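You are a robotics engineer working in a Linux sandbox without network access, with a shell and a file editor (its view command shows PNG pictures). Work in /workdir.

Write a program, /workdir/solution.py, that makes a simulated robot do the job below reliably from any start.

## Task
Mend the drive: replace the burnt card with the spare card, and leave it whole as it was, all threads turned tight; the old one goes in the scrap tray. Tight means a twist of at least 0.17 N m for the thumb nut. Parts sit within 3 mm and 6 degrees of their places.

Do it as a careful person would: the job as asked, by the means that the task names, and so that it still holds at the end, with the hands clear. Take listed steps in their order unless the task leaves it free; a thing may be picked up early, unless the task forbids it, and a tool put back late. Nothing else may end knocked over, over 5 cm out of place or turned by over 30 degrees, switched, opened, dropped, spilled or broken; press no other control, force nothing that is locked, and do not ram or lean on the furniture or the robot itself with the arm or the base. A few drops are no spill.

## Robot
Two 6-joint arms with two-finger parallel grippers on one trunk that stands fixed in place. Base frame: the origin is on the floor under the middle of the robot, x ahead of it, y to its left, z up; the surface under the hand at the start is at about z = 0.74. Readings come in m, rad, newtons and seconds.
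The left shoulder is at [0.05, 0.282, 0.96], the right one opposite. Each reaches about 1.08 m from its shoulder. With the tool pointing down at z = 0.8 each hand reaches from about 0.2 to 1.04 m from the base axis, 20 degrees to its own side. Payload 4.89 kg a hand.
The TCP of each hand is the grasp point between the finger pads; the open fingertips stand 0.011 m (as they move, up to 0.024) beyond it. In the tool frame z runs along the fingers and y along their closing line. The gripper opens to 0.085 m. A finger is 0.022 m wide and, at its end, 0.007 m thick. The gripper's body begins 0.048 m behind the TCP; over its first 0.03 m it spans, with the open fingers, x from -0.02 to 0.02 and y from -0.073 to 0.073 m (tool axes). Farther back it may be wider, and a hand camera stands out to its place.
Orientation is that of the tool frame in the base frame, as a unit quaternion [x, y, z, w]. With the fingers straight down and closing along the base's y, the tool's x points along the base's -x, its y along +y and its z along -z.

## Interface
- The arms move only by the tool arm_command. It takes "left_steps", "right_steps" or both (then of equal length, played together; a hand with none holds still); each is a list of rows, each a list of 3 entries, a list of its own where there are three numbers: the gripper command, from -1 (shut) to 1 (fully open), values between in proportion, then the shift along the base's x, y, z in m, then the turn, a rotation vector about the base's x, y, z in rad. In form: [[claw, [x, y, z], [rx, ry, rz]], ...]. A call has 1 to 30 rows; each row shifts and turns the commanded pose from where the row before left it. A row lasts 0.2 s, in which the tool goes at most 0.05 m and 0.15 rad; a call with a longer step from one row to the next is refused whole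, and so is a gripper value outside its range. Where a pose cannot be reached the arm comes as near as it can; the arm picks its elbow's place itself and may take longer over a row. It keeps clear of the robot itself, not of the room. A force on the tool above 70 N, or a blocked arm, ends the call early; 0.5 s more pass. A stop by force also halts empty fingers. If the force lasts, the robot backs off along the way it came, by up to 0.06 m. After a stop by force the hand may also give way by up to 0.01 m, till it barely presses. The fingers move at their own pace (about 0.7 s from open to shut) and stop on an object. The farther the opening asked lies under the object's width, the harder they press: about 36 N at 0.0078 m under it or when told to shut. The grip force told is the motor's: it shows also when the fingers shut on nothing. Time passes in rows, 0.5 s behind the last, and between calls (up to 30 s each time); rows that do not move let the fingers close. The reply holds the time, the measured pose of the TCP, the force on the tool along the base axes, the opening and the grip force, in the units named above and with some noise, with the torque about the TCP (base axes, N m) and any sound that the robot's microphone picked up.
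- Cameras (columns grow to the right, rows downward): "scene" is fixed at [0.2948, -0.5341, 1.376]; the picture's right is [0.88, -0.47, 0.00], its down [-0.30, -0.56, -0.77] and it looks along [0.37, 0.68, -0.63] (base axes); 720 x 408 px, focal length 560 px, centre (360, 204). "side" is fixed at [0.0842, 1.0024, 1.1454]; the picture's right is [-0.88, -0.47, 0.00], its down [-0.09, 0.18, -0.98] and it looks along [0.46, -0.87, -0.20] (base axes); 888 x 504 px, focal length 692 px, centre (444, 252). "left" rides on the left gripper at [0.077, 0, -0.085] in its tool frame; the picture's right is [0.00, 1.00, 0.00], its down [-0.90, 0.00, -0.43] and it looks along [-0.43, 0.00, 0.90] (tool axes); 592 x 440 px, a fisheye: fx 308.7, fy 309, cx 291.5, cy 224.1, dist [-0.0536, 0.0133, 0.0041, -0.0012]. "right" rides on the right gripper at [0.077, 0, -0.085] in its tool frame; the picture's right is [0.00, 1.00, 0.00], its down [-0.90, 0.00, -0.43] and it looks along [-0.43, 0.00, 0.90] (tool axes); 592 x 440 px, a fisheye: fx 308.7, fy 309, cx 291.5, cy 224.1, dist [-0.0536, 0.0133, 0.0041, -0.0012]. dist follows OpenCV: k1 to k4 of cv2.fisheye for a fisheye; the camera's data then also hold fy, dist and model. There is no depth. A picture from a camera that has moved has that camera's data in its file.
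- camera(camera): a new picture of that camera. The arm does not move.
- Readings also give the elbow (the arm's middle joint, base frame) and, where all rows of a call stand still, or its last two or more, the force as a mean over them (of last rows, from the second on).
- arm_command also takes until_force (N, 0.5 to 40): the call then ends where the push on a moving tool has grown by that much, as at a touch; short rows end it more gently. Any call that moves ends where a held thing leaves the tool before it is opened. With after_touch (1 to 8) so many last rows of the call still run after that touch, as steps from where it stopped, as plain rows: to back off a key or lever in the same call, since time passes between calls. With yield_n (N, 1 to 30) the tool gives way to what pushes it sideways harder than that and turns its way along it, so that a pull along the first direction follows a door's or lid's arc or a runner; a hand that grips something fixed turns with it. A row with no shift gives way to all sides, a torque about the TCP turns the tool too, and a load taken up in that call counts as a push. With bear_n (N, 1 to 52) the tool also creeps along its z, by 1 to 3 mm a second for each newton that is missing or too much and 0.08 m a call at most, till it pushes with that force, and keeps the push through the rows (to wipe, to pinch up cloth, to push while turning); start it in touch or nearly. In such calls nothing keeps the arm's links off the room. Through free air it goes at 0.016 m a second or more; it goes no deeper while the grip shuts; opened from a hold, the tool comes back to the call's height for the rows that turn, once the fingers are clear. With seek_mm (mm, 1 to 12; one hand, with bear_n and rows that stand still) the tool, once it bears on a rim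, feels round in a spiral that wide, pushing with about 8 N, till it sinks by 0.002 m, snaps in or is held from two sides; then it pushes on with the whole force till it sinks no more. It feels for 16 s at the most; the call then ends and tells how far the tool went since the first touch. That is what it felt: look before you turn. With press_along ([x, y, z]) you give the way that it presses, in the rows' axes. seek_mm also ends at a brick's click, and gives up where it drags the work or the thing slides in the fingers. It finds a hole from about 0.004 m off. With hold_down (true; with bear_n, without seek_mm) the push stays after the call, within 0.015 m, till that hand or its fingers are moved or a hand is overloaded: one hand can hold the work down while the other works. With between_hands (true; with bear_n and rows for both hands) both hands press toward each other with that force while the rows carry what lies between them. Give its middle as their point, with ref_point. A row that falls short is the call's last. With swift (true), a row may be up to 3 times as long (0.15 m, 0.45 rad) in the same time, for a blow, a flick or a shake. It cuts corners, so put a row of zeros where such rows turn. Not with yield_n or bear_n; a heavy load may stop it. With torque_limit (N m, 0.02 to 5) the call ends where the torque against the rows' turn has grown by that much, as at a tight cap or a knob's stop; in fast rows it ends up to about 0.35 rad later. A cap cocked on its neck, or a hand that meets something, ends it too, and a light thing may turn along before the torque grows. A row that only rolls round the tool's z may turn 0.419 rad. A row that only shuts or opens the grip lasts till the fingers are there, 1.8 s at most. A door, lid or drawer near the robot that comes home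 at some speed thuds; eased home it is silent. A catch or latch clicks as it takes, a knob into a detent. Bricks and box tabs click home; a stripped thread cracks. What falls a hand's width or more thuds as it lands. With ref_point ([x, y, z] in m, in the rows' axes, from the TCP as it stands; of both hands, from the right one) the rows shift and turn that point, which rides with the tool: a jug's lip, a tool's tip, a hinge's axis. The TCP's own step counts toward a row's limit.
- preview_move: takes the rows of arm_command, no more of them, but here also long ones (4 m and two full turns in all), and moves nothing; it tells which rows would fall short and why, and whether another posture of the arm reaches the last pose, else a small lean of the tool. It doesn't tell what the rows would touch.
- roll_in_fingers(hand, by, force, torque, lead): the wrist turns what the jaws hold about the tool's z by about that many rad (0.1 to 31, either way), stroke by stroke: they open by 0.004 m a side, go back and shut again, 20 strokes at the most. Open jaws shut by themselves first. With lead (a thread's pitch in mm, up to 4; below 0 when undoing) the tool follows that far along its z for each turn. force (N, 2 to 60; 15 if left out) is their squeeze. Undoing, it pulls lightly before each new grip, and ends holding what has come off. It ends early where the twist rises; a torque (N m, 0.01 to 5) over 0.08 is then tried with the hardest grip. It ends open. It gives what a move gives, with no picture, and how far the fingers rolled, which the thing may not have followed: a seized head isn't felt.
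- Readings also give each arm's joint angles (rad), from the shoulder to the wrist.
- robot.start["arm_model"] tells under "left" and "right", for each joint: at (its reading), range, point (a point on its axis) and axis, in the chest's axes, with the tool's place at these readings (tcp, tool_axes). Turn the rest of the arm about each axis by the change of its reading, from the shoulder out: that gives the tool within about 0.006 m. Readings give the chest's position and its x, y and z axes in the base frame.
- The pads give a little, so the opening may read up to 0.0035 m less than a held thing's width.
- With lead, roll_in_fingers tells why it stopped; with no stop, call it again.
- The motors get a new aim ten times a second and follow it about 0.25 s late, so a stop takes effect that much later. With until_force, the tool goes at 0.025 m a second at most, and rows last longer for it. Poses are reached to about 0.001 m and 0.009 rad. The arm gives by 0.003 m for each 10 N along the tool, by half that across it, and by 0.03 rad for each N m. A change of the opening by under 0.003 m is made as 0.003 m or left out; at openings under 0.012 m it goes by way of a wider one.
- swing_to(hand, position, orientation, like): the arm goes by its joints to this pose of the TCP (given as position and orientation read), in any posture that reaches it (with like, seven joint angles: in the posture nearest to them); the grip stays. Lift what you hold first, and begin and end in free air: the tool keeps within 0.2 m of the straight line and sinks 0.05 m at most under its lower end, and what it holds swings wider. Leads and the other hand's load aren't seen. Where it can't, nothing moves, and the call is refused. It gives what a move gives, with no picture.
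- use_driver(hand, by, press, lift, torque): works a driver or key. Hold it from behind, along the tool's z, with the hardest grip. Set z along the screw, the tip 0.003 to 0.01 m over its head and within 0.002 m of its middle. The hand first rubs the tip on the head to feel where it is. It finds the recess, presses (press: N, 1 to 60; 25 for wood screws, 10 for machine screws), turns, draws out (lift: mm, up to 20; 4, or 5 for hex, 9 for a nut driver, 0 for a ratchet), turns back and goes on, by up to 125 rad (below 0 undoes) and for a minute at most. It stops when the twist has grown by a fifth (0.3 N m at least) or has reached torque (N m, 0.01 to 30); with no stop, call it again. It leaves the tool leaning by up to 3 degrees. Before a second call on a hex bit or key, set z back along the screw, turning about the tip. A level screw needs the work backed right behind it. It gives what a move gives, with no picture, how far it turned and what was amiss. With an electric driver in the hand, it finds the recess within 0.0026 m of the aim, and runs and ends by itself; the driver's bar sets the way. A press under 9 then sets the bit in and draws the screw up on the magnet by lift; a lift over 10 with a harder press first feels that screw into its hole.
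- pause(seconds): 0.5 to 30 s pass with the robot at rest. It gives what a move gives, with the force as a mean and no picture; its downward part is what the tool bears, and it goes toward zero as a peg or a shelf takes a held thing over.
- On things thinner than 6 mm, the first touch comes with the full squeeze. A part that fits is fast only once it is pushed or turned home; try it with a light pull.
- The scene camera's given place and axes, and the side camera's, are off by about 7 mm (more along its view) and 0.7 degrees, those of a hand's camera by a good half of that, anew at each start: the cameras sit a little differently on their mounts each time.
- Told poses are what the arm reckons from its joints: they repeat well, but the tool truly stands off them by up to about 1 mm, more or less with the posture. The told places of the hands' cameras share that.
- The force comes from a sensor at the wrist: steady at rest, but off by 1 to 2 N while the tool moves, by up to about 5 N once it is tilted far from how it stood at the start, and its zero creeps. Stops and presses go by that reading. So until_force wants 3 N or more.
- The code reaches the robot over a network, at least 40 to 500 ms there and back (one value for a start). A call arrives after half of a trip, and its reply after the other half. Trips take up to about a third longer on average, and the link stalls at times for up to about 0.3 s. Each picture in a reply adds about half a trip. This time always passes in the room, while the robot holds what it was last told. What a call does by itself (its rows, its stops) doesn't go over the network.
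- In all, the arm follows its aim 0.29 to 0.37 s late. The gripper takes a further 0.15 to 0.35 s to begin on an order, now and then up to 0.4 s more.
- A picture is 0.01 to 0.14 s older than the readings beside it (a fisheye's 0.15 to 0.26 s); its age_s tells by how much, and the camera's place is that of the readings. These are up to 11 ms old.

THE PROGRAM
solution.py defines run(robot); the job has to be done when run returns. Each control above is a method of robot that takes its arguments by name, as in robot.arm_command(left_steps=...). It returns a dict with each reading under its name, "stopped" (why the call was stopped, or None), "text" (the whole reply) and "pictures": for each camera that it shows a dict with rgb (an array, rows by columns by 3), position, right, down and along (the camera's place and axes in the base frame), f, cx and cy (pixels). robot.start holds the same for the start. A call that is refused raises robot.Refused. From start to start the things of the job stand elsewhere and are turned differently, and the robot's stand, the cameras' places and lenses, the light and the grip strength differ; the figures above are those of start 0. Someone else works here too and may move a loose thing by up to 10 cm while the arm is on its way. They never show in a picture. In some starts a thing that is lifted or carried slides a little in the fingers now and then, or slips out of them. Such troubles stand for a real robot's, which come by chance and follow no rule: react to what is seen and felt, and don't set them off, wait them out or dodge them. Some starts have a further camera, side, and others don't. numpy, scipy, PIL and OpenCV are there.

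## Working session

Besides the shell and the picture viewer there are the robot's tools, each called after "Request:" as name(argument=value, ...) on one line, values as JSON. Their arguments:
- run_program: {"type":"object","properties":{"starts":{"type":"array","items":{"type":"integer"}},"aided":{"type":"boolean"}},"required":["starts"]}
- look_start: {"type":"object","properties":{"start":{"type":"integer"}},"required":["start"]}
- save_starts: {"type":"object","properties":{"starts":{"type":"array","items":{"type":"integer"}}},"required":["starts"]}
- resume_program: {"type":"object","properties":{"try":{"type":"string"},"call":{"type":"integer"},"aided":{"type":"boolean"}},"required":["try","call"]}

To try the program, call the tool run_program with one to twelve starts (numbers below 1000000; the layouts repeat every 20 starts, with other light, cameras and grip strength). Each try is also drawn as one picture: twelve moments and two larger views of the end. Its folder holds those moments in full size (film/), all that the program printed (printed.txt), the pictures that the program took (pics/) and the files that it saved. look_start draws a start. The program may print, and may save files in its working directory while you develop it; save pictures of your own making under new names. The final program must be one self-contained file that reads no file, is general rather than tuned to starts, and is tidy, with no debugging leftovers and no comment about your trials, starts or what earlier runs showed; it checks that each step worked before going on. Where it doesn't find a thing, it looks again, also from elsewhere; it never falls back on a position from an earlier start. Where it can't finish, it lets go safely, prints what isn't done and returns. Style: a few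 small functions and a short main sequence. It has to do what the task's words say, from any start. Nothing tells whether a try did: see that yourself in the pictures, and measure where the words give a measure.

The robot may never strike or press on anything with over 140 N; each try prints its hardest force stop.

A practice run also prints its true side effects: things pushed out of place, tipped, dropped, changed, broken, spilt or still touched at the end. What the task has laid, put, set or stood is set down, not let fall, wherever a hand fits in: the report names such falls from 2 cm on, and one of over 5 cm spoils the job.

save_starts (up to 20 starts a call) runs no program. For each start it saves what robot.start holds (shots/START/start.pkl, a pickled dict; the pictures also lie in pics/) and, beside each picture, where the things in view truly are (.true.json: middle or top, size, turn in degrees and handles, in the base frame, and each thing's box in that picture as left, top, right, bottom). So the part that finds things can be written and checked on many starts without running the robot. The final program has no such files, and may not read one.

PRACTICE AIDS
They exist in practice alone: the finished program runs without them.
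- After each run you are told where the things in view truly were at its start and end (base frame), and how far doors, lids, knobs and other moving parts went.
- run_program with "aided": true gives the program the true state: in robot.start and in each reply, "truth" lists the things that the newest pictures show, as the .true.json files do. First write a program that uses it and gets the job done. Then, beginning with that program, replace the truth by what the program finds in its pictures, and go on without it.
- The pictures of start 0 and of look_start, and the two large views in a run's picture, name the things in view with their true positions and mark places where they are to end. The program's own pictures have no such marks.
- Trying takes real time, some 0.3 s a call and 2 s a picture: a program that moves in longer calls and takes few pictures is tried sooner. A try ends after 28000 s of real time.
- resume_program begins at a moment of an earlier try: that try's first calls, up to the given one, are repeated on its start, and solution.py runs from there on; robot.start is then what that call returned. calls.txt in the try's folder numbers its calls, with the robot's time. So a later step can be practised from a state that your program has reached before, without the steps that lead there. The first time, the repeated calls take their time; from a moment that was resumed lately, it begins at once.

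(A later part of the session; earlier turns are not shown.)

```bash
cd /workdir && cat core.py | head -420
```

```text
from contextlib import suppress
from itertools import cycle, product
from operator import itemgetter

import cv2
import numpy as np
from numpy import pi
from numpy.linalg import inv, norm
from scipy.ndimage import gaussian_filter1d
from scipy.optimize import least_squares
from scipy.spatial.transform import Rotation


class Failed(Exception):
    """A step cannot be finished."""


class Again(Failed):
    """A step has to be begun again, as when its part was moved or has slipped out of the fingers."""


# ---------------------------------------------------------------- frames

def pose_of(position, rotation):
    pose = np.eye(4)
    pose[:3, :3], pose[:3, 3] = rotation, position
    return pose


def frame(x=0.0, y=0.0, z=0.0, yaw=0.0, roll=0.0, pitch=0.0):
    return pose_of([x, y, z], Rotation.from_euler("ZXY", [yaw, roll, pitch]).as_matrix())


def apply(pose, points):
    return points @ pose[:3, :3].T + pose[:3, 3]


def yaw_of(pose):
    return np.arctan2(pose[1, 0], pose[0, 0])


def difference(start, end):
    return end[:3, 3] - start[:3, 3], Rotation.from_matrix(end[:3, :3] @ start[:3, :3].T).as_rotvec()


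def apart(a, b):
    return norm(a[:2, 3] - b[:2, 3])


def stepped(pose, shift, turn):
    return pose_of(pose[:3, 3] + shift, Rotation.from_rotvec(turn).as_matrix() @ pose[:3, :3])


def up(pose, height):
    return frame(z=height) @ pose


def at_height(pose, z):
    return up(pose, z - pose[2, 3])


# ---------------------------------------------------------------- shapes

STEP, RISE, FALL, RED, LINE = range(5)


def stroke(a, b, z, kind=STEP):
    """Edge points as rows of place, direction and kind."""
    run = np.subtract(b, a)
    count = max(3, int(norm(run) / 0.003))
    return np.array([[*(a + (k + 0.5) / count * run), z, *run / norm(run), 0, kind] for k in range(count)])


def outline(x0, x1, y0, y1, z, kind=STEP, corner=0.002):
    sides = [((x0 + corner, y0), (x1 - corner, y0)), ((x1, y0 + corner), (x1, y1 - corner)),
             ((x1 - corner, y1), (x0 + corner, y1)), ((x0, y1 - corner), (x0, y0 + corner))]
    return np.vstack([stroke(a, b, z, kind) for a, b in sides])


def circle(radius, z, kind=STEP, count=32, y=0.0):
    return np.array([[radius * np.cos(a), y + radius * np.sin(a), z, -np.sin(a), np.cos(a), 0, kind]
                     for a in np.linspace(0, 2 * pi, count, endpoint=False)])


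def arch(x, radius, count):
    """The top of a circle round the axis of a nut that stands on its rim."""
    return np.array([[x, radius * np.sin(a), 0.0118 + radius * np.cos(a), 0, np.cos(a), -np.sin(a), STEP]
                     for a in np.linspace(-1.1, 1.1, count)])


def grille(z):
    return [circle(radius, z, LINE) for radius in (0.01733, 0.01333, 0.00933)]


class Part:
    """A thing at rest: its edges from above, the range of yaw to look for it in, the share of its edges that has to
    be seen, and its grips, each a pose of the hand and a width."""

    def __init__(self, name, edges, turn, proof, *grips):
        self.name, self.edges, self.turn, self.proof, self.grips = name, np.vstack(edges), turn, proof, grips


def lying_card(name, kind):
    """A card on its heat sink, gripped by its edges, and one on its back, gripped by the heat sink."""
    def board(z, side):
        tabs = [outline(-0.0258, -0.0183, *sorted([side * a, side * b]), z, corner=0.0005)
                for a, b in ((-0.0163, -0.0063), (-0.0038, 0.0163))]
        return [outline(-0.0183, 0.0257, -0.02, 0.02, z, kind), *tabs]

    fins = [stroke((0.0022, 0.0035 * k), (0.0222, 0.0035 * k), 0.0116, LINE)[::2] for k in range(-3, 4)]
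    grip, crosswise = frame(0.0122, 0, 0.0275), frame(0.0122, 0, 0.0275, pi / 2)
    return [Part(name, board(0.0116, 1), 2 * pi, 0.68, (grip, 0.04), (frame(x=-0.0122) @ crosswise, 0.0515)),
            Part(name, board(0.0016, -1) + fins, 2 * pi, 0.68, (grip, 0.022), (crosswise, 0.02))]


TABLE = 0.74
FINGERTIP = 0.024
CLEAR = 0.15
REACH = (0.3, 0.78)
STUDS = (-0.11, 0.11)
SLOTS = (-0.069, -0.023, 0.023, 0.069)
FAN_TOP, NUT_SEAT, COVER_SEAT, CARD_SEAT, CARD_HEIGHT, HOLDER_SEAT = 0.0934, 0.0735, 0.066, 0.0147, 0.0515, 0.004
PITCH, THREAD = 0.0008, 0.0048
SWING = 2.15
TIGHT = (0.36, 0.3, 0.24)
LEAN = 1.12
ATTEMPTS = 12

BORE = circle(0.0025, 0.013, count=12)
BLOCK = outline(-0.022, 0.022, -0.03, 0.03, 0.018)
FINS = [stroke((-0.0105, 0.0035 * k), (-0.006, 0.0035 * k), 0.0492, LINE) for k in range(-3, 4)]
FINS += [stroke((-0.004, -0.011), (-0.004, 0.011), 0.0492, LINE)]
CARD_GRIP = frame(x=-0.005, z=0.0455, yaw=pi / 2), 0.0116
NUT_HOLD, NUT_WIDTH, NUT_SIDES = 0.0262, 0.0235, (0, 1.5, 0.8, -0.8, 0.4, -0.4)

DRIVE = Part("drive", [outline(-0.0522, 0.0383, -0.1322, 0.1322, 0.0047, RISE, 0.008),
                       outline(-0.0429, 0.0331, -0.0981, 0.0981, 0.0105, FALL, 0.005),
                       *grille(FAN_TOP), *[circle(0.0118, 0.086, y=y) for y in STUDS]], 1.0, 0.5)
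TRAY = Part("scrap tray", [outline(-0.055, 0.055, -0.045, 0.045, 0.028, corner=0.01)], pi, 0.57)
HOLDER = Part("card holder", [BLOCK], pi, 0.8)
NUT = Part("thumb nut", [circle(0.0118, 0.013), BORE], 0, 0.53,
           *[(frame(z=NUT_HOLD, yaw=yaw), NUT_WIDTH) for yaw in NUT_SIDES])
NUT_UPTURNED = Part("thumb nut", [circle(0.0118, 0.009), BORE], 0, 0.6,
                    *[(frame(z=0.0245, yaw=yaw), NUT_WIDTH) for yaw in NUT_SIDES])
NUT_ON_RIM = Part("thumb nut", [arch(0.0045, 0.0118, 8), arch(-0.0045, 0.0118, 8), arch(-0.0085, 0.0065, 5),
                                *2 * [stroke((-0.0035, y), (0.0035, y), 0.0118) for y in (-0.012, 0.012)]],
                  2 * pi, 0.68, *[(frame(-0.002, y, 0.031, pi / 2), 0.013) for y in (0.007, -0.007)],
                  *[(frame(x, 0, 0.03), NUT_WIDTH) for x in (0.007, -0.007)])
COVER = Part("fan cover", [*grille(0.0274), outline(-0.02, 0.02, -0.02, 0.02, 0.0267, corner=0.004),
                           *[outline(-0.013, 0.013, y - 0.003, y + 0.003, 0.002, corner=0.001) for y in SLOTS[::3]]],
             pi, 0.5, (frame(z=0.032), 0.04))
CARD = Part("card", FINS, 2 * pi, 0.65, CARD_GRIP)
CARD_IN_HOLDER = Part("spare card", [BLOCK, *FINS, *FINS], 2 * pi, 0.68, CARD_GRIP)
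NUTS = [NUT, NUT_UPTURNED, NUT_ON_RIM]
BURNT_LYING, SPARE_LYING = lying_card("burnt card", STEP), lying_card("spare card", RED)


# ---------------------------------------------------------------- seeing

def sample(image, pixels):
    return cv2.remap(image, pixels.astype(np.float32), None, cv2.INTER_CUBIC)


def grid_on(pose, half, cell):
    return apply(pose, cell * np.moveaxis(np.mgrid[-half:half + 1, -half:half + 1, :1][..., 0], 0, -1))


class View:
    """A picture of a hand's fisheye camera, with the camera's pose."""

    def __init__(self, picture, camera):
        self.lens, self.camera, self.rgb = picture, camera, picture["rgb"].astype(np.float32)

    def project(self, points, camera=None):
        camera = self.camera if camera is None else camera
        x, y, z = np.moveaxis((points - camera[:3, 3]) @ camera[:3, :3], -1, 0)
        radius = np.hypot(x, y) + 1e-12
        angle = np.arctan2(radius, z)
        scale = angle * np.polyval([*self.lens["dist"][::-1], 1], angle ** 2) / radius
        return np.stack([self.lens["cx"] + self.lens["f"] * scale * x, self.lens["cy"] + self.lens["fy"] * scale * y], -1)

    def colours(self, points):
        return np.log(sample(self.rgb, self.project(points)).clip(0) + 25)

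    def agreement(self, part, near, span, cell):
        """Yaws, and for each a map round near of how well the part's edges agree with the picture's."""
        edges = part.edges if cell <= 0.001 else part.edges[part.edges[:, 6] != LINE]
        margin = int(norm(edges[:, :2], axis=1).max() / cell) + 2
        yaws = np.linspace(-part.turn / 2, part.turn / 2, 1 + int(0.6 * margin * part.turn))
        scores = 0
        for z in np.unique(edges[:, 2].round(3)):
            plan = cv2.GaussianBlur(self.colours(grid_on(near @ frame(z=z), int(span / cell) + margin, cell)), (0, 0), 0.8)
            slope = np.gradient(plan, axis=0) + 1j * np.gradient(plan, axis=1)
            grain = (slope ** 2).sum(2) / ((abs(slope) ** 2).sum(2) + 0.04 ** 2)
            x, y, _, dx, dy = edges[edges[:, 2].round(3) == z, :5].T
            kernels = np.zeros((len(yaws), 2 * margin + 1, 2 * margin + 1), np.complex64)
            for kernel, turn in zip(kernels, np.exp(1j * yaws)):
                spot = np.round(turn * (x + 1j * y) / cell) + margin * (1 + 1j)
                np.add.at(kernel, (spot.real.astype(int), spot.imag.astype(int)), -(turn * (dx + 1j * dy)) ** 2)
            scores += np.array([cv2.filter2D(grain.real, -1, k.real) + cv2.filter2D(grain.imag, -1, k.imag) for k in kernels])
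        return yaws, scores[:, margin:-margin, margin:-margin] / len(edges)

    def brass(self, near, span, cell):
        """Like agreement, for a patch of brass that is short in every direction."""
        red, green, blue = np.moveaxis(self.colours(grid_on(near @ frame(z=0.012), int(span / cell), cell)), 2, 0)
        yellow = cv2.GaussianBlur(np.minimum(red, green + 0.15) - blue, (0, 0), 1)
        lines = np.ones((1, 25)), np.ones((25, 1)), np.eye(19), np.eye(19)[::-1]
        short = np.min([cv2.morphologyEx(yellow, cv2.MORPH_TOPHAT, np.uint8(line)) for line in lines], axis=0)
        return [0], 0.3 + cv2.GaussianBlur(short, (0, 0), 3.5)[None]

    def search(self, part, near, span, cell, skip=()):
        """The score and pose, in the plane of near and away from those to skip, at which the part is seen best."""
        by_colour = part is NUT_ON_RIM and cell > 0.001
        yaws, scores = self.brass(near, span, cell) if by_colour else self.agreement(part, near, span, cell)
        places = grid_on(near, int(span / cell), cell)
        for pose in skip:
            scores[:, norm(places - pose[:3, 3], axis=2) < 0.02] = 0
        k, i, j = np.unravel_index(scores.argmax(), scores.shape)
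        return scores.max(), pose_of(places[i, j], near[:3, :3]) @ frame(yaw=yaws[k])

    def trace(self, edges, pose, reach, camera):
        """For each edge point: whether an edge is seen within reach pixels, its pixel, and the way across it."""
        points = apply(pose, edges[:, :3])
        pixels = self.project(points, camera)
        along = self.project(points + 1e-4 * edges[:, 3:6] @ pose[:3, :3].T, camera) - pixels
        along /= norm(along, axis=1, keepdims=True) + 1e-12
        across = np.c_[along[:, 1], -along[:, 0]]
        offsets = np.arange(-reach - 2, reach + 2.01, 0.25)
        profile = sum(sample(self.rgb, (pixels + k * along)[:, None] + offsets[:, None] * across[:, None])
                      for k in (-1, 0, 1)) / 3
        slope = 4 * gaussian_filter1d(profile, 2.5, axis=1, order=1)
        red, green = slope[..., 0], slope[..., 1]
        ridge = -16 * gaussian_filter1d(profile.mean(2), 3.5, axis=1, order=2)
        response = np.choose(edges[:, 6:].astype(int), [norm(slope, axis=2), red, -red, red - green, ridge])
        peak = (response >= np.roll(response, 1, 1)) & (response > np.roll(response, -1, 1)) & (abs(offsets) <= reach)
        score = peak * np.clip(response, 0, 25) * np.exp(-0.85 * (offsets / reach) ** 2)
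        rows, best = np.arange(len(edges)), score.argmax(1).clip(1, len(offsets) - 2)
        before, top, after = (response[rows, best + k] for k in (-1, 0, 1))
        offset = offsets[best] + 0.25 * np.clip((before - after) / (2 * (before - 2 * top + after) - 1e-9), -1, 1)
        seen = (score[rows, best] > 0) & (top > 2.5)
        return seen, (pixels + offset[:, None] * across)[seen], across[seen]


def fit(views, part, rough, spread, reaches):
    """Fit the part's pose and a correction of the camera's mount; spread tells how far each may be off."""
    def placed(q):
        return rough @ frame(*q[:6]), [view.camera @ frame(*q[6:]) for view in views]

    def misfit(change):
        pose, cameras = placed(change * spread)
        points = apply(pose, part.edges[:, :3])
        return np.concatenate([((view.project(points[seen], camera) - pixels) * across).sum(1)
                               for view, camera, (seen, pixels, across) in zip(views, cameras, traces)] + [0.3 * change])

    change = np.zeros(12)
    for reach in reaches:
        pose, cameras = placed(change * spread)
        traces = [view.trace(part.edges, pose, reach, camera) for view, camera in zip(views, cameras)]
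        result = least_squares(misfit, change, loss="cauchy", f_scale=max(0.3, reach / 5), max_nfev=15)
        change = result.x
    share = (abs(result.fun[:-12]) < 0.6).sum() / (len(part.edges) * len(views))
    return share, placed(change * spread)[0], frame(*(change * spread)[6:])


# ---------------------------------------------------------------- moving

class Hand:
    """One arm. Its poses are level when the fingers point down; the camera is then on the -x side."""

    def __init__(self, robot, name):
        self.robot, self.name, self.reply = robot, name, robot.start
        picture = robot.start["pictures"][name]
        axes = np.transpose([picture["right"], picture["down"], picture["along"]])
        self.mount = inv(self.pose) @ pose_of(picture["position"], axes)
        self.aim, self.drive = self.pose, frame(0.6, 0, TABLE)
        self.shoulder = frame(0.05, 0.282 if name == "left" else -0.282)
        self.claw, self.part, self.width, self.held = 1.0, None, None, None
        self.mishaps, self.misses = [], 0

    def read(self, key):
        return np.array(self.reply[f"{self.name}_{key}"])

    @property
    def pose(self):
        return pose_of(self.read("position"), Rotation.from_quat(self.read("orientation")).as_matrix() * [-1, 1, -1])

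    @property
    def table(self):
        return self.drive[2, 3]

    def play(self, steps, **options):
        """Run steps of shift and turn; tells whether they were stopped early."""
        for first in range(0, len(steps), 30):
            rows = [[self.claw, shift.tolist(), turn.tolist()] for shift, turn in steps[first:first + 30]]
            self.reply = self.robot.arm_command(**{f"{self.name}_steps": rows}, **options)
            for _, shift, turn in rows:
                self.aim = stepped(self.aim, shift, turn)
            shift, turn = difference(self.pose, self.aim)
            if self.reply["stopped"]:
                shift, turn = shift * (abs(shift) < 0.001), turn * (abs(turn) < 0.01)
            self.aim = stepped(self.pose, shift.clip(-0.0006, 0.0006), turn.clip(-0.005, 0.005))
            if self.part and (self.read("finger_gap") < self.width - 0.005 or "left the tool" in str(self.reply["stopped"])):
                name, self.part = self.part.name, None
                raise Again(f"the {name} slipped out of the fingers")
            if self.reply["stopped"]:
                return True
        return False

    def wait(self, rows=1, **options):
        return self.play([(np.zeros(3), np.zeros(3))] * rows, **options)

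    def move(self, *targets, step=0.012, **options):
        steps = []
        for start, end in zip((self.aim,) + targets, targets):
            shift, turn = difference(start, end)
            count = max(1, int(np.ceil(max(norm(shift) / step, norm(turn) / 0.14))))
            steps += [(shift / count, turn / count)] * count
        stopped = self.play(steps, **options)
        if not options and (stopped or norm(difference(self.pose, targets[-1])[0]) > 0.02):
            raise Failed(f"the {self.name} arm does not get to its place")
        return stopped

    def travel(self, target):
        """Go over everything on the table, never turning the wrist through its back; with a part, low and slowly."""
        height, step = (0.1 - self.held[2, 3], 0.012) if self.part else (CLEAR, 0.04)
        if apart(self.aim, target) > 0.005 or abs(yaw_of(target) - yaw_of(self.aim)) > 0.1:
            start, end = (at_height(pose, max(pose[2, 3], self.table + height)) for pose in (self.aim, target))
            middle = stepped(start, difference(start, end)[0] / 2, [0, 0, (yaw_of(end) - yaw_of(start)) / 2])
            self.move(start, middle, end, step=step)
        if target[2, 3] < min(self.aim[2, 3] - 0.002, self.table + CLEAR):
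            self.approach(target)
        else:
            self.move(target, step=step)

    def approach(self, target):
        if self.move(target, step=0.005, until_force=6) and norm(difference(self.pose, target)[0]) > 0.003:
            raise Again(f"something is in the way of the {self.name} hand")

    def feel(self, distance, force=3, step=0.0015):
        """Go straight up (or down, if negative) till the force is met; tells whether it was."""
        return self.move(up(self.aim, distance), step=step, until_force=force)

    def twist(self, angle, step=0.4, **options):
        """Turn about the fingers' axis; a held nut is followed along its thread."""
        count = int(np.ceil(abs(angle) / step))
        turn = self.aim[:3, 2] * angle / count
        return self.play([(turn * PITCH / (2 * pi) * bool(self.part), turn)] * count, **options)

    def open(self, gap):
        self.claw, self.part = gap / 0.0425 - 1, None
        self.wait()

    def grip(self, part, width):
        self.open(0)
        if abs(self.read("finger_gap") - width) > 0.003:
            self.open(width + 0.016)
            raise Again(f"the fingers did not close on the {part.name}")
        self.part, self.width, self.misses = part, width, 0

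    def look(self, pose):
        """Take a picture from the pose, or from as near to it as the arm reaches."""
        reach = apart(pose, self.shoulder)
        excess = 1 - np.clip(reach, *REACH) / reach
        self.travel(frame(*excess * (self.shoulder - pose)[:2, 3]) @ pose)
        self.wait()
        return View(self.robot.camera(camera=self.name)["pictures"][self.name], self.pose @ self.mount)

    def retire(self):
        self.travel(frame(0.5, 1.63 * self.shoulder[1, 3], self.table + 0.32))


# ---------------------------------------------------------------- finding

def calibrate(hand):
    """Find the drive, and use it to true the camera's mount and the table's height."""
    for x in (0.62, 0.52, 0.7):
        score, rough = hand.look(frame(x, 0, TABLE + 0.29)).search(DRIVE, frame(x - 0.03, 0, TABLE), 0.18, 0.002)
        if score < 0.4:
            continue
        views = [hand.look(rough @ frame(0, y, z, yaw))
                 for y, z, yaw in ((0, 0.19, 0), (0.03, 0.16, 1.57), (0.11, 0.13, 0), (-0.03, 0.16, -1.57), (-0.11, 0.13, 0))]
        spread = np.array([0.02, 0.02, 0, 0.1, 0, 0] + [0.005] * 3 + [0.01] * 3)
        share, drive, correction = fit(views, DRIVE, rough, spread, (16, 12, 9, 6, 4, 2.5, 1.5))
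        if share > DRIVE.proof:
            break
    else:
        raise Failed("the drive is not found")
    fan = drive @ frame(z=FAN_TOP + FINGERTIP)
    hand.open(0)
    hand.travel(up(fan, 0.012))
    if not hand.feel(-0.03):
        raise Failed("the fan is not felt where it was seen")
    error = hand.pose[2, 3] - fan[2, 3]
    hand.drive, hand.mount = up(drive, error), up(hand.mount @ correction, error)


def identify(views, parts, near, planes):
    """The part and pose that explain the views best, begun in those planes and level if in doubt, or None."""
    fits = []
    for part in parts:
        guesses = [near] + [view.search(part, plane, 0.02, 0.001)[1] for view, plane in zip(cycle(views), planes)]
        for guess, yaw, lean in product(guesses, (0, pi) if part.turn > pi else (0,), (0, 0.1)):
            spread = np.array([0.005, 0.005, 0.005, 0.1, lean, lean] + [0] * 6)
            share, pose, _ = fit(views, part, guess @ frame(yaw=yaw), spread, (5, 4, 2.5, 1.5))
            rise = abs(pose - near)[2, 3]
            if share > part.proof and apart(pose, near) < 0.03:
                merit = share - 0.1 * (pose[2, 2] < 0.99999) - 20 * min(rise, 0.005)
                fits.append((merit, part, at_height(pose, near[2, 3]) if rise < 0.002 else pose))
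    return max(fits, key=itemgetter(0))[1:] if fits else None


def inspect(hand, parts, near):
    """Look closely from three sides at what lies near a place, there or else raised or aslant."""
    x, y = min(near[0, 3], hand.drive[0, 3] + 0.1), near[1, 3]
    views = [hand.look(frame(x, y, hand.table + CLEAR, yaw)) for yaw in (-1.1, 1.1, 0)]
    slopes = [near @ frame(0, 0, 0.005, yaw, 0.4) @ frame(yaw=-yaw) for yaw in np.arange(6) * pi / 3]
    return identify(views, parts, near, [near] * 3) or identify(views, parts, near, slopes + [up(near, 0.01), up(near, 0.02)])


def locate(hand, parts, near):
```

```bash
cd /workdir && cat core.py | tail -n +421
```

```text
    """Look for a part on the table, first round near and then from elsewhere; gives the part and its pose."""
    lookouts = [hand.drive @ frame(x, y, 0.24) for x in (0.08, -0.06, -0.18) for y in (0, -0.2, 0.2)]
    lookouts.sort(key=lambda pose: apart(pose, frame(x=0.04) @ near))
    tried = []
    for lookout, enough in [*product(lookouts, [0.6]), (lookouts[0], 0.45)]:
        view, middle = hand.look(lookout), lookout @ frame(x=-0.05, z=-0.24)
        for _ in range(3):
            score, rough = max((view.search(part, middle, 0.2, 0.0015, tried) for part in parts), key=itemgetter(0))
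            if score < enough:
                break
            found = inspect(hand, parts, rough)
            if found:
                return found
            tried.append(rough)
    raise Failed(f"the {parts[0].name} is not found")


def find_holder(hand):
    pose = locate(hand, [HOLDER], hand.drive @ frame(-0.1, -0.2))[1]
    return frame(*pose[:2, 3], hand.table + HOLDER_SEAT, np.arctan(np.tan(yaw_of(pose))))


def free_spot(hand, x, y, half_x, half_y, least_x=0.3):
    """The patch of bare table that is nearest to a wished place in front of the drive."""
    wish, cell = hand.drive @ frame(x, y), 0.004
    grid = grid_on(wish, 70, cell)
    colours = cv2.GaussianBlur(hand.look(up(wish, 0.25)).colours(grid), (0, 0), 0.6)
    red, green, blue = np.moveaxis(colours - np.median(colours[30:70, 30:110], axis=(0, 1)), 2, 0)
    bare = (np.hypot(red - green, blue - green) < 0.13) & (green > -0.8)
    free = cv2.blur(bare.astype(float), (round(2 * half_y / cell), round(2 * half_x / cell))) > 0.995
    free &= grid[..., 0] > least_x
    if not free.any():
        raise Failed("there is no free place on the table")
    return pose_of(min(grid[free], key=lambda place: norm(place - wish[:3, 3])), wish[:3, :3])


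def open_space(hand):
    """A place with room for the cover, or for leaning the hand beside a part."""
    return free_spot(hand, -0.2, -0.1, 0.05, 0.15, 0.38)


def redness(hand):
    """How red the card in each slot is."""
    view = hand.look(hand.drive @ frame(-0.02, 0, 0.17))
    faces = [view.colours(grid_on(hand.drive @ frame(0, y, 0.046, pitch=pi / 2), 18, 0.001)) for y in SLOTS]
    return np.array([np.percentile(face[..., 0] - face[..., 1], 85) for face in faces])


def find_tray(hand):
    return frame(*locate(hand, [TRAY], hand.drive @ frame(y=0.2))[1][:2, 3], hand.table)


def check_tray(hand, near):
    """Where the tray now stands, and whether something dark covers part of its floor."""
    view = hand.look(up(near, CLEAR))
    score, tray = view.search(TRAY, near, 0.12, 0.0015)
    if score < 0.55:
        tray = find_tray(hand)
        view = hand.look(up(tray, CLEAR))
    red, _, blue = np.moveaxis(view.colours(grid_on(up(tray, 0.012), 20, 0.002)), 2, 0)
    return frame(*tray[:3, 3]), ((red - blue < 0.4) & (red < np.log(190))).mean() > 0.12


# ---------------------------------------------------------------- handling

def fetch(hand, seated, seat, loose, near):
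    """Take a part afresh from where it was last: seated on its seat, or in one of its loose shapes on the table."""
    near = hand.mishaps[-1] if hand.mishaps else near
    if hand.part:
        near = open_space(hand)
        lay_down(hand, near)
    hand.open(0.07)
    part, pose = apart(near, seat) < 0.05 and inspect(hand, seated, seat) or locate(hand, loose, near)
    if part in NUTS[1:]:
        turn_nut_over(hand, part, pose)
    elif part in SPARE_LYING:
        stand_card_up(hand, part, pose)
    else:
        return take(hand, part, pose)
    raise Again(f"the {part.name} had to be set upright")


def take(hand, part, pose):
    """Grip a part, after each miss in another way."""
    hold, width = part.grips[hand.misses % len(part.grips)]
    hand.misses += 1
    grip = pose @ hold
    if abs(yaw_of(grip) - 0.3) > pi / 2:
        grip = grip @ frame(yaw=pi)
    close_on(hand, part, width, grip, pose if part.turn > pi else grip @ frame(z=-hold[2, 3]))


def close_on(hand, part, width, grip, pose):
    hand.open(width + 0.016)
    hand.travel(grip @ frame(z=0.035))
    hand.approach(grip)
    hand.grip(part, width)
    x, _, z = (inv(hand.pose) @ grip)[:3, 3]
    hand.held = frame(x, 0, z) @ inv(grip) @ pose


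def set_down(hand, pose):
    """Lower the held part till it bears at the pose, let it go and draw back."""
    hand.travel(up(pose @ inv(hand.held), 0.03))
    if not hand.feel(-0.04, step=0.003) or (hand.pose @ hand.held)[2, 3] > pose[2, 3] + 0.012:
        raise Again(f"the {hand.part.name} does not come to rest at its place")
    let_go(hand)


def lay_down(hand, spot):
    """Set the held part down with the hand square to the spot; an upright card is leant over, so that it comes to lie."""
    if hand.part.grips[0] is CARD_GRIP:
        set_down(hand, spot @ frame(0, -0.02, 0.001, roll=-0.5) @ frame(yaw=-pi / 2))
    else:
        set_down(hand, spot @ frame(yaw=yaw_of(hand.held)))


def let_go(hand):
    hand.open(hand.width + 0.014)
    hand.move(hand.aim @ frame(z=0.04), step=0.008)


def insert(hand, seat, lead_in, force, depth=None):
    """Guide the held part onto its seat, whose guide begins lead_in above it. It is on once it is within depth
    of the seat or, if it is a plug, once it stands a light pull."""
    hand.travel(up(seat @ inv(hand.held), lead_in + 0.014))
    hand.move(up(seat @ inv(hand.held), lead_in + 0.008))
    for seeking in (False, True):
        if seeking:
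            hand.wait(3, bear_n=max(force, 8), seek_mm=4, press_along=[0, 0, -1])
        hand.feel(-lead_in - 0.02, force)
        if (hand.pose @ hand.held)[2, 3] < seat[2, 3] + depth if depth else hand.feel(0.004, 3, 0.0005):
            return
    raise Again(f"the {hand.part.name} does not go onto its seat")


def tip_up(hand, part, width, edge, reach):
    """Grip a lying part aslant, lift it and turn it a quarter over its edge, from which it extends along x."""
    grip = edge @ frame(reach, 0, 0.0125 - edge[2, 3] + hand.table, pitch=LEAN) @ frame(z=FINGERTIP)
    close_on(hand, part, width, grip, edge @ frame(pitch=pi / 2))
    hand.move(up(hand.aim, 0.03), up(edge @ inv(hand.held), 0.03))


def lay_out(hand, part, pose):
    """Move a part to where there is room to lean the hand beside it."""
    spot = open_space(hand) @ frame(yaw=-pi / 2)
    take(hand, part, pose)
    if abs(yaw_of(spot @ inv(hand.held))) > SWING:
        spot = spot @ frame(yaw=pi)
    set_down(hand, spot)
    return spot


def turn_nut_over(hand, part, pose):
    spot = lay_out(hand, part, pose)
    for x in (-0.0118, -0.0248) if part is NUT_UPTURNED else (-0.0085,):
        tip_up(hand, NUT, NUT_WIDTH, spot @ frame(x), 0.007)
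        set_down(hand, spot @ frame(x))


def stand_card_up(hand, part, pose):
    spot = lay_out(hand, part, pose)
    holder = find_holder(hand)
    tip_up(hand, part, part.grips[0][1], spot @ frame(-0.0258, 0, 0.0108 if part is SPARE_LYING[0] else 0.0008), 0.032)
    insert(hand, holder, 0.018, 5, 0.01)
    let_go(hand)


def unscrew(hand):
    """Turn the held nut till a light pull lifts it."""
    start = hand.aim @ frame(yaw=-SWING - yaw_of(hand.aim))
    turned = 0
    while hand.feel(0.005, 6):
        if turned > 70:
            raise Failed("a thumb nut does not come off")
        stroke = SWING - yaw_of(hand.aim)
        hand.twist(stroke)
        turned += stroke
        hand.open(NUT_WIDTH + 0.012)
        hand.twist(-2 * SWING)
        hand.move(up(start, turned * PITCH / (2 * pi)))
        hand.grip(NUT, NUT_WIDTH)


def tighten(hand):
    """Turn the held nut slowly till it stands a tight twist; a weaker grip makes do with a smaller margin."""
    for torque in TIGHT:
        if hand.twist(-0.89, 0.03, torque_limit=torque):
            return True
        hand.wait(12)
    return False


def screw(hand, seat):
    turned = 0
    while turned < 70:
        start = yaw_of(hand.pose)
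        snug = hand.twist(-SWING - start, torque_limit=0.1)
        turned += start - yaw_of(hand.pose)
        hand.open(NUT_WIDTH + 0.012)
        hand.twist(SWING - yaw_of(hand.pose))
        hand.move(seat @ frame(z=NUT_HOLD + max(0, THREAD - turned * PITCH / (2 * pi)), yaw=SWING - yaw_of(seat)))
        hand.grip(NUT, NUT_WIDTH)
        if snug and tighten(hand):
            break
    let_go(hand)
    if not THREAD - 0.001 < turned * PITCH / (2 * pi) < THREAD + 0.002:
        raise Again("a thumb nut does not run down its thread")


# ---------------------------------------------------------------- the steps

def persistent(step):
    """Begin a step again, a few times, when it asks for that; the hand keeps the places where it had to."""
    def repeat(hand, *places):
        hand.mishaps = []
        while True:
            try:
                return step(hand, *places)
            except Again:
                hand.mishaps.append(hand.pose)
                if len(hand.mishaps) == ATTEMPTS:
                    raise
    return repeat


@persistent
def take_off_nut(hand, y):
    seat, spot = hand.drive @ frame(0, y, NUT_SEAT), free_spot(hand, -0.1, y, 0.04, 0.04)
    fetch(hand, [NUT, NUT_ON_RIM], seat, NUTS, seat)
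    unscrew(hand)
    set_down(hand, spot)
    return spot


@persistent
def take_off_cover(hand):
    seat, spot = up(hand.drive, COVER_SEAT), free_spot(hand, -0.17, 0, 0.04, 0.137)
    fetch(hand, [COVER], seat, [COVER], seat)
    hand.move(up(hand.aim, 0.03), step=0.006)
    set_down(hand, spot)
    return spot


def find_burnt_slot(hand):
    red = redness(hand)
    if red.min() > 0.6 * np.median(red):
        raise Failed("no burnt card is seen")
    return SLOTS[red.argmin()]


@persistent
def scrap_card(hand, slot, tray):
    seat = hand.drive @ frame(0, slot, CARD_SEAT)
    if not hand.mishaps:
        take(hand, CARD, seat)
    elif not hand.part:
        if check_tray(hand, tray)[1]:
            return
        fetch(hand, [CARD], seat, BURNT_LYING, seat)
    hand.move(up(hand.aim, 0.015), step=0.003)
    if apart(hand.aim, seat) < 0.01:
        front = frame(x=-0.09) @ at_height(hand.aim, hand.table + 0.11)
        hand.move(front, frame(front[0, 3], tray[1, 3], hand.table + CLEAR))
    tray = check_tray(hand, tray)[0]
    lay_down(hand, up(tray, 0.004))
    if not check_tray(hand, tray)[1]:
        raise Again("the burnt card is not in the tray")


@persistent
def plug_spare(hand, slot):
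    seat = hand.drive @ frame(0, slot, CARD_SEAT)
    fetch(hand, [CARD], seat, [CARD_IN_HOLDER, *SPARE_LYING], hand.drive @ frame(y=-0.2))
    hand.move(up(hand.aim, 0.025), step=0.005)
    insert(hand, seat, 0.007, 24)
    let_go(hand)
    top = seat @ frame(z=CARD_HEIGHT + FINGERTIP, yaw=yaw_of(inv(seat) @ hand.aim))
    hand.open(0)
    hand.move(up(top, 0.01))
    if not hand.feel(-0.022, 20, 0.001) or abs(hand.pose[2, 3] - top[2, 3]) > 0.002:
        raise Again("the spare card is not home")


@persistent
def put_on_cover(hand, spot):
    seat = up(hand.drive, COVER_SEAT)
    fetch(hand, [COVER], seat, [COVER], spot)
    insert(hand, seat, 0.0205, 6, 0.01)
    let_go(hand)


@persistent
def put_on_nut(hand, y, spot):
    seat = hand.drive @ frame(0, y, NUT_SEAT)
    fetch(hand, [NUT, NUT_ON_RIM], seat, NUTS, spot)
    if hand.pose[2, 3] > seat[2, 3]:
        unscrew(hand)
        raise Again("a thumb nut has to be set on afresh")
    insert(hand, seat, 0.0175, 6, 0.012)
    screw(hand, seat)


def withdraw(hand):
    """Lay down what is still in the hand, and take the hand away."""
    with suppress(Failed, hand.robot.Refused):
        if hand.part:
            hand.feel(-0.25, step=0.005)
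            let_go(hand)
    with suppress(Failed, hand.robot.Refused):
        hand.retire()


def mend(left, right, todo):
    for hand, other in ((left, right), (right, left)):
        other.retire()
        calibrate(hand)
    nut_spots = [take_off_nut(right, y) for y in STUDS]
    cover_spot = take_off_cover(right)
    right.retire()
    todo.pop(0)
    slot = find_burnt_slot(left)
    scrap_card(left, slot, find_tray(left))
    left.retire()
    todo.pop(0)
    plug_spare(right, slot)
    todo.pop(0)
    put_on_cover(right, cover_spot)
    todo.pop(0)
    for y, spot in zip(STUDS, nut_spots):
        put_on_nut(right, y, spot)
    todo.pop(0)


def run(robot):
    hands = Hand(robot, "left"), Hand(robot, "right")
    todo = ["open the drive", "scrap the burnt card", "plug in the spare", "put the cover on", "tighten the nuts"]
    try:
        mend(*hands, todo)
    except (Failed, robot.Refused) as reason:
        print(f"Stopped: {reason}. Not done: {', '.join(todo)}.")
    for hand in hands:
        withdraw(hand)
```

```bash
cd /workdir && for s in 69 77 70; do echo == $s; ls runs/031_start$s; head -c 3500 runs/031_start$s/log.txt; echo; done; cat e_rim.py
```

```text
== 69
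000_r_calibrate.pkl
001_r_calibrate.pkl
002_r_calibrate.pkl
003_r_calibrate.pkl
004_r_calibrate.pkl
005_r_calibrate.pkl
006_r_free_spot.pkl
007_r_inspect.pkl
008_r_inspect.pkl
009_r_inspect.pkl
010_r_experiment.pkl
011_r_locate.pkl
012_r_inspect.pkl
013_r_inspect.pkl
014_r_inspect.pkl
015_r_free_spot.pkl
calls.txt
film
film.png
log.txt
pics
printed.txt
solution.py
9 search 1 drive 0.8 [554. -46.]
49     calibrate [3] True [-41.1 -49.5 117.1] [-0.2 -0.1  0.9]
49 calibrated [559.  -49.7 739.7] 0.0005 0.82 2.7
72 inspect 10 NUT [ 559.  -159.8  813.2] -0.8 tilt 0 0.83 6.2 ('thumb nut', [0.559, -0.16, 0.82], -90.0, 0)
87     unscrew [6] True [  -0.5 -110.    99.6] [-0.8 -0.5  0.4]
98     unscrew [6] True [   0.2 -109.9  100. ] [1.  0.  0.2]
109     unscrew [6] True [   0.2 -109.9  100. ] [-0.1 -0.1  0.2]
121     unscrew [6] True [  -0.1 -110.1  101. ] [-1.3 -0.3 -0.2]
133     unscrew [6] True [  -0.1 -110.1  100.9] [-0.5 -0.1 -0.4]
145     unscrew [6] True [  -0.  -110.4  102. ] [-0.8  0.3 -0.4]
156     unscrew [6] True [  -0.  -110.1  102.9] [-0.9  0.1 -0.2]
168     unscrew [6] True [   0.1 -109.9  102.8] [-0.6  0.4 -0.3]
179     unscrew [6] True [  -0.  -110.3  102.9] [-0.6 -0.2 -0.1]
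191     unscrew [6] True [   0.1 -109.8  104.2] [-0.5  0.  -0.3]
214     set_down [3] True [-93.1 -48.9  26.4] [0.  0.2 1. ]
227 search 12 thumb nut 0.94 [465. -98.]
227 search 12 thumb nut 0.86 [465. -98.]
227 search 12 thumb nut 0.63 [465. -98.]
244 inspect 15 NUT [465.2 -98.7 739.7] 0.0 tilt 0 1.0 7.8 ('thumb nut', [0.466, -0.099, 0.746], -140.0, 0)
270 EVENT 270 the fingers did not close on the thumb nut
270 .1, y)))
  File "solution.py", line 567, in lay_out
    take(hand, part, pose)
    ~~~~^^^^^^^^^^^^^^^^^^
  File "solution.py", line 510, in take
    close_on(hand, part, width, grip, pose if part.turn > pi else grip @ frame(z=-hold[2, 3]))
    ~~~~~~~~^^^^^^^^^^^^^^^^^^^^^^^^^^^^^^^^^^^^^^^^^^^^^^^^^^^^^^^^^^^^^^^^^^^^^^^^^^^^^^^^^^
  File "solution.py", line 517, in close_on
    hand.grip(part, width)
    ~~~~~~~~~^^^^^^^^^^^^^
  File "solution.py", line 357, in grip
    raise Again(f"the fingers did not close on the {part.name}")
<run_path>.Again: the fingers did not close on the thumb nut

275 RESULT stage FAILED the fingers did not close on the thumb nut 52 [] 1

== 77
000_r_calibrate.pkl
001_r_calibrate.pkl
002_r_calibrate.pkl
003_r_calibrate.pkl
004_r_calibrate.pkl
005_r_calibrate.pkl
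006_r_free_spot.pkl
007_r_inspect.pkl
008_r_inspect.pkl
009_r_inspect.pkl
010_r_experiment.pkl
011_r_locate.pkl
012_r_inspect.pkl
013_r_inspect.pkl
014_r_inspect.pkl
015_r_free_spot.pkl
calls.txt
film
film.png
log.txt
pics
printed.txt
solution.py
7 search 1 drive 0.45 [606.  48.]
44     calibrate [3] True [  8.7  49.7 117.2] [-0.4 -0.1  1.5]
44 calibrated [608.8  50.1 739.8] -0.0004 0.71 3.0
64 inspect 10 NUT [608.8 -60.2 813.3] 0.9 tilt 0 0.74 5.5 ('thumb nut', [0.609, -0.06, 0.82], -90.0, 0)
78     unscrew [6] True [   0.5 -110.3   99.7] [-0.1 -0.3  0.8]
87     unscrew [6] True [   0.2 -109.9   99.9] [-0.8  0.   0. ]
98     unscrew [6] True [   0.1 -110.1  100.1] [-1.3 -0.1  0.2]
108     unscrew [6] True [   0.3 -109.8  100.7] [-0.3 -1.2  0.1]
119     unscrew [6] True [   0.1 -110.2  100.9] [-0.5 -1.  -0.1]
130     unscrew [6] True [  -0.1 -110.2  102.1] [-0.8 -0.4 -0.3]
141     unscrew [6] True [   0.3 -110.1  102.3] [-0.6 -0.2 -0.4]
152     unscrew [6] True [   0.  -110.1  103.1] [-1.1 -0.6 -0.3]
162     unscrew [6] True [   0.  -110.1  103.2] [-0.6 -0.6  0. ]
173     unscrew [6] True [   0.2 -110.1  104.5] [-0.6  0.  -0.1]
194     set_down [3] True [ -87.4 -118.2   26.5] [-0.2 -0.6  0.9]
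206 search 12 thumb nut 0.93 [521. -67.]
206 search 12 thumb nut 0.92 [521. -67.]
206 search 12 thumb nut 0.48 [638. -43.]
220 inspect 15 NUT [521.4 -67.8 739.8] -0.0 tilt 0 0.82 7.0 ('thumb nut', [0.522, -0.068, 0.746], -135.0, 0)
255     set_down [3] True [-228.  -240.9   25.9] [-0.6  0.   0.7]
272 EVENT 272 the thumb nut slipped out of the fingers
274 STOPPED stopped in row 9 (right hand): the held thing left the tool; the commanded pose is now the measured one
274 le "solution.py", line 561, in tip_up
    hand.move(up(hand.aim, 0.03), up(edge @ inv(hand.held), 0.03))
    ~~~~~~~~~^^^^^^^^^^^^^^^^^^^^^^^^^^^^^^^^^^^^^^^^^^^^^^^^^^^^^
  File "solution.py", line 836, in move
    try: return _move(self, *t, **o)
                ~~~~~^^^^^^^^^^^^^^^
  File "solution.py", line 318, in move
    stopped = self.play(steps, **options)
  File "solution.py", line 795, in play
    return _play(self, steps, **o)
  File "solution.py", line 304, in play
    raise Again(f"the {name} slipped out of the fingers")
<run_path>.Again: the thumb nut slipped out of the fingers

279 RESULT stage FAILED the thumb nut slipped out of the fingers 77 [] 1

== 70
000_r_calibrate.pkl
001_r_calibrate.pkl
002_r_calibrate.pkl
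003_r_calibrate.pkl
004_r_calibrate.pkl
005_r_calibrate.pkl
006_r_free_spot.pkl
007_r_inspect.pkl
008_r_inspect.pkl
009_r_inspect.pkl
010_r_experiment.pkl
011_r_locate.pkl
012_r_inspect.pkl
013_r_inspect.pkl
014_r_inspect.pkl
015_r_free_spot.pkl
016_r_locate.pkl
017_r_locate.pkl
018_r_locate.pkl
019_r_locate.pkl
020_r_locate.pkl
021_r_locate.pkl
022_r_locate.pkl
023_r_locate.pkl
024_r_inspect.pkl
025_r_inspect.pkl
026_r_inspect.pkl
027_r_locate.pkl
028_r_inspect.pkl
029_r_inspect.pkl
030_r_inspect.pkl
031_r_inspect.pkl
032_r_inspect.pkl
033_r_inspect.pkl
034_r_locate.pkl
035_r_inspect.pkl
036_r_inspect.pkl
037_r_inspect.pkl
038_r_inspect.pkl
039_r_inspect.pkl
040_r_inspect.pkl
041_r_free_spot.pkl
042_r_locate.pkl
043_r_inspect.pkl
044_r_inspect.pkl
045_r_inspect.pkl
046_r_free_spot.pkl
047_r_experiment.pkl
048_r_locate.pkl
049_r_inspect.pkl
050_r_inspect.pkl
051_r_inspect.pkl
052_r_free_spot.pkl
053_r_locate.pkl
054_r_inspect.pkl
055_r_inspect.pkl
056_r_inspect.pkl
057_r_free_spot.pkl
058_r_locate.pkl
059_r_inspect.pkl
060_r_inspect.pkl
061_r_inspect.pkl
062_r_free_spot.pkl
063_r_experiment.pkl
064_r_locate.pkl
065_r_inspect.pkl
066_r_inspect.pkl
067_r_inspect.pkl
068_r_free_spot.pkl
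calls.txt
film
film.png
log.txt
pics
printed.txt
solution.py
8 search 1 drive 0.64 [602. -54.]
48     calibrate [3] True [  9.1 -50.3 117.4] [0.  0.1 1. ]
48 calibrated [609.2 -49.9 740. ] 0.0021 0.82 2.7
71 inspect 10 NUT [ 609.1 -159.9  813.5] -1.6 tilt 0 0.74 6.7 ('thumb nut', [0.609, -0.16, 0.82], -90.0, 0)
86     unscrew [6] True [  -0.3 -110.2  100. ] [-0.7 -0.2  0.5]
97     unscrew [6] True [  -0.3 -110.2   99.4] [-0.4 -0.6  0.2]
108     unscrew [6] True [  -0.2 -109.9  100.4] [-0.5 -0.6  0.3]
119     unscrew [6] True [  -0.3 -110.4  100.4] [-0.5 -0.4  0.3]
131     unscrew [6] True [  -0.1 -110.3  101.1] [-0.5 -0.4  0.2]
142     unscrew [6] True [  -0.1 -110.4  101.3] [-0.8 -0.6  0.2]
154     unscrew [6] True [  -0.2 -110.   102.4] [-0.7 -0.5  0.7]
165     unscrew [6] True [   0.1 -110.1  102.6] [-0.3 -0.3  0.9]
177     unscrew [6] True [  -0.2 -110.2  103.6] [-0.4 -0.5 -0.2]
188     unscrew [6] True [  -0.  -110.3  104.2] [-0.5 -0.3  0.1]
211     set_down [3] True [ -99.1 -110.1   26.2] [0.3 0.  0.8]
224 search 12 thumb nut 0.95 [ 510. -160.]
224 search 12 thumb nut 0.94 [ 510. -160.]
224 search 12 thumb nut 0.5 [ 510. -162.]
240 inspect 15 NUT [ 510.1 -159.8  740. ] 0.1 tilt 0 1.0 6.8 ('thumb nut', [0.51, -0.16, 0.746], -147.0, 0)
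275     set_down [3] True [-223.3  -96.5   26.4] [0.3 0.1 0.2]
301     set_down [3] True [-223.2  -61.4   29. ] [0.4 0.  0.3]
329     set_down [3] True [-191.3 -209.    31.8] [0.  0.3 1. ]
333 EVENT DROP staged 0 holder
333 RESULT stage ok 113 ['DROP staged 0 holder'] 1
338 search 17 thumb nut 0.53 [ 245. -441.]
338 search 17 thumb nut 0.6 [ 245. -441.]
338 search 17 thumb nut 0.42 [ 420. -258.]
343 search 18 thumb nut 0.49 [ 429. -261.]
343 search 18 thumb nut 0.5 [ 425. -259.]
343 search 18 thumb nut 0.59 [ 428. -264.]
347 search 19 thumb nut 0.45 [574.  34.]
347 search 19 thumb nut 0.48 [579.  13.]
347 search 19 thumb nut 0.44 [ 470. -245.]
353 search 20 thumb nut 0.36 [ 569. -175.]
353 search 20 thumb nut 0.34 [ 621. -130.]
353 search 20 thumb nut 0.42 [ 608. -158.]
358 search 21 thumb nut 0.51 [652.  91.]
358 search 21 thumb nut 0.52 [652.  91.]
358 search 21 thumb nut 0.57 [698. 108.]
362 search 22 thumb nut 0.55 [606.  93.]
362 search 22 thumb nut 0.52 [606.  93.]
362 search 22 thumb nut 0.49 [592. 129.]
367 search 23 thumb nut 0.46 [563.  75.]
367 search 23 thumb nut 0.43 [579. -39.]
367 search 23 thumb nut 0.45 [578. 266.]
372 search 24 thumb nut 0.53 [577. -34.]
372 search 24 thumb nut 0.52 [649.  30.]
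372 search 24 thumb nut 0.63 [646.  44.]
388 rejected 27 NUT_ON_RIM [639.6  35.  739.7] 178.1 tilt 10 0.63 26.3 ('thumb nut', [0.609, 0.06, 0.82], -90.0, 0)
388 search 27 thumb nut 0.53 [577. -34.]
388 search 27 thumb nut 0.46 [577.  12.]
388 search 27 thumb nut 0.57 [631. 188.]
418 search 28 thumb nut 0.5 [608.  30.]
418 search 28 thumb nut 0.42 [608.  29.]
418 search 28 thumb nut 0.69 [600.  35.]
435 rejected 31 NUT_ON_RIM [578.3  40.9 736.3] -0.6 tilt 25 0.61 27.3 ('thumb nut', [0.609, 0.06, 0.82], -90.0, 0)
435 search 31 thumb nut 0.4 [570.  75.]
435 search 31 thumb nut 0.41 [637.  74.]
435 search 31 thumb nut 0.63 [620.  30.]
478 rejected 34 NUT_ON_RIM [634.1  35.4 741.5] -173.7 tilt 7 0.54 23.5 ('thumb nut', [0.609, 0.06, 0.82], -90.0, 0)
478 search 34 thumb nut 0.4 [570.  75.]
478 search 34 thumb nut 0.41 [637.  74.]
478 search 34 thumb nut 0.53 [652. 180.]
507 search 35 thumb nut 0.47 [ 245. -441.]
507 search 35 thumb nut 0.54 [ 245. -441.]
507 search 35 thumb nut 0.41 [ 420. -258.]
524 rejected 38 NUT_ON_RIM [ 265.2 -450.2  748.6] -175.0 tilt 1
def stage(hand, rng, y):
    """stand the parked nut on its rim against something, then put it on its stud"""
    spot = lay_out(hand, *locate(hand, NUTS, hand.drive @ frame(-0.1, y)))
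    tip_up(hand, NUT, NUT_WIDTH, spot @ frame(-0.0118), 0.007); set_down(hand, spot @ frame(-0.0118))
    rim = spot @ frame(-0.0118 - 0.0085, yaw=pi)
    grip = rim @ frame(-0.002, 0.007, 0.031, pi / 2)
    if abs(yaw_of(grip)) > pi / 2: grip = grip @ frame(yaw=pi)
    close_on(hand, NUT_ON_RIM, 0.013, grip, rim)
    kind = rng.choice(['plate', 'plate', 'holder', 'tray', 'free'])
    if kind == 'plate': wall, d = hand.drive @ frame(-0.0522, rng.uniform(-0.12, 0.12), 0, pi), 0.0105
    elif kind == 'free': wall, d = hand.drive @ frame(-0.13, rng.uniform(-0.05, 0.15), 0, rng.uniform(2, 4)), 0.0
    else:
        t = nearest(np.zeros(3), ({'holder': 'card holder', 'tray': 'scrap tray'}[kind],)) or nearest(np.zeros(3), ('card holder', 'scrap tray'))
        half = (0.03, 0.022) if t['name'] == 'card holder' else (0.056, 0.046)
        sides = [frame(*t['centre'][:2], hand.table, np.radians(t['yaw']) + k * pi / 2) @ frame(half[k % 2]) for k in range(4)]
        wall, d = min(sides, key=lambda w: w[0, 0]), 0.0135
    opts = [wall @ frame(d, 0, 0, s * pi / 2) for s in (1, -1)]
    target = max(opts, key=lambda p: (inv(wall) @ p @ inv(hand.held))[0, 3])
    if abs(yaw_of(target @ inv(hand.held))) > 2.2: target = opts[0] if target is opts[1] else opts[1]; target = wall @ frame(0.007) @ inv(wall) @ target
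    set_down(hand, target); event('DROP staged 0', kind)
    return target
def experiment(left, right, plan, rng):
    left.retire(); calibrate(right); hand = right
    take_off_nut(hand, STUDS[0])
    for k in range(3):
        hand.look(hand.drive @ frame(-0.06, 0, 0.3))
        ok, target = attempt('stage', stage, hand, rng, STUDS[0])
        if not ok: return
        ok, _ = attempt('shuttle', shuttle, hand, STUDS[0], target @ frame(z=0), )
        if not ok: return
```

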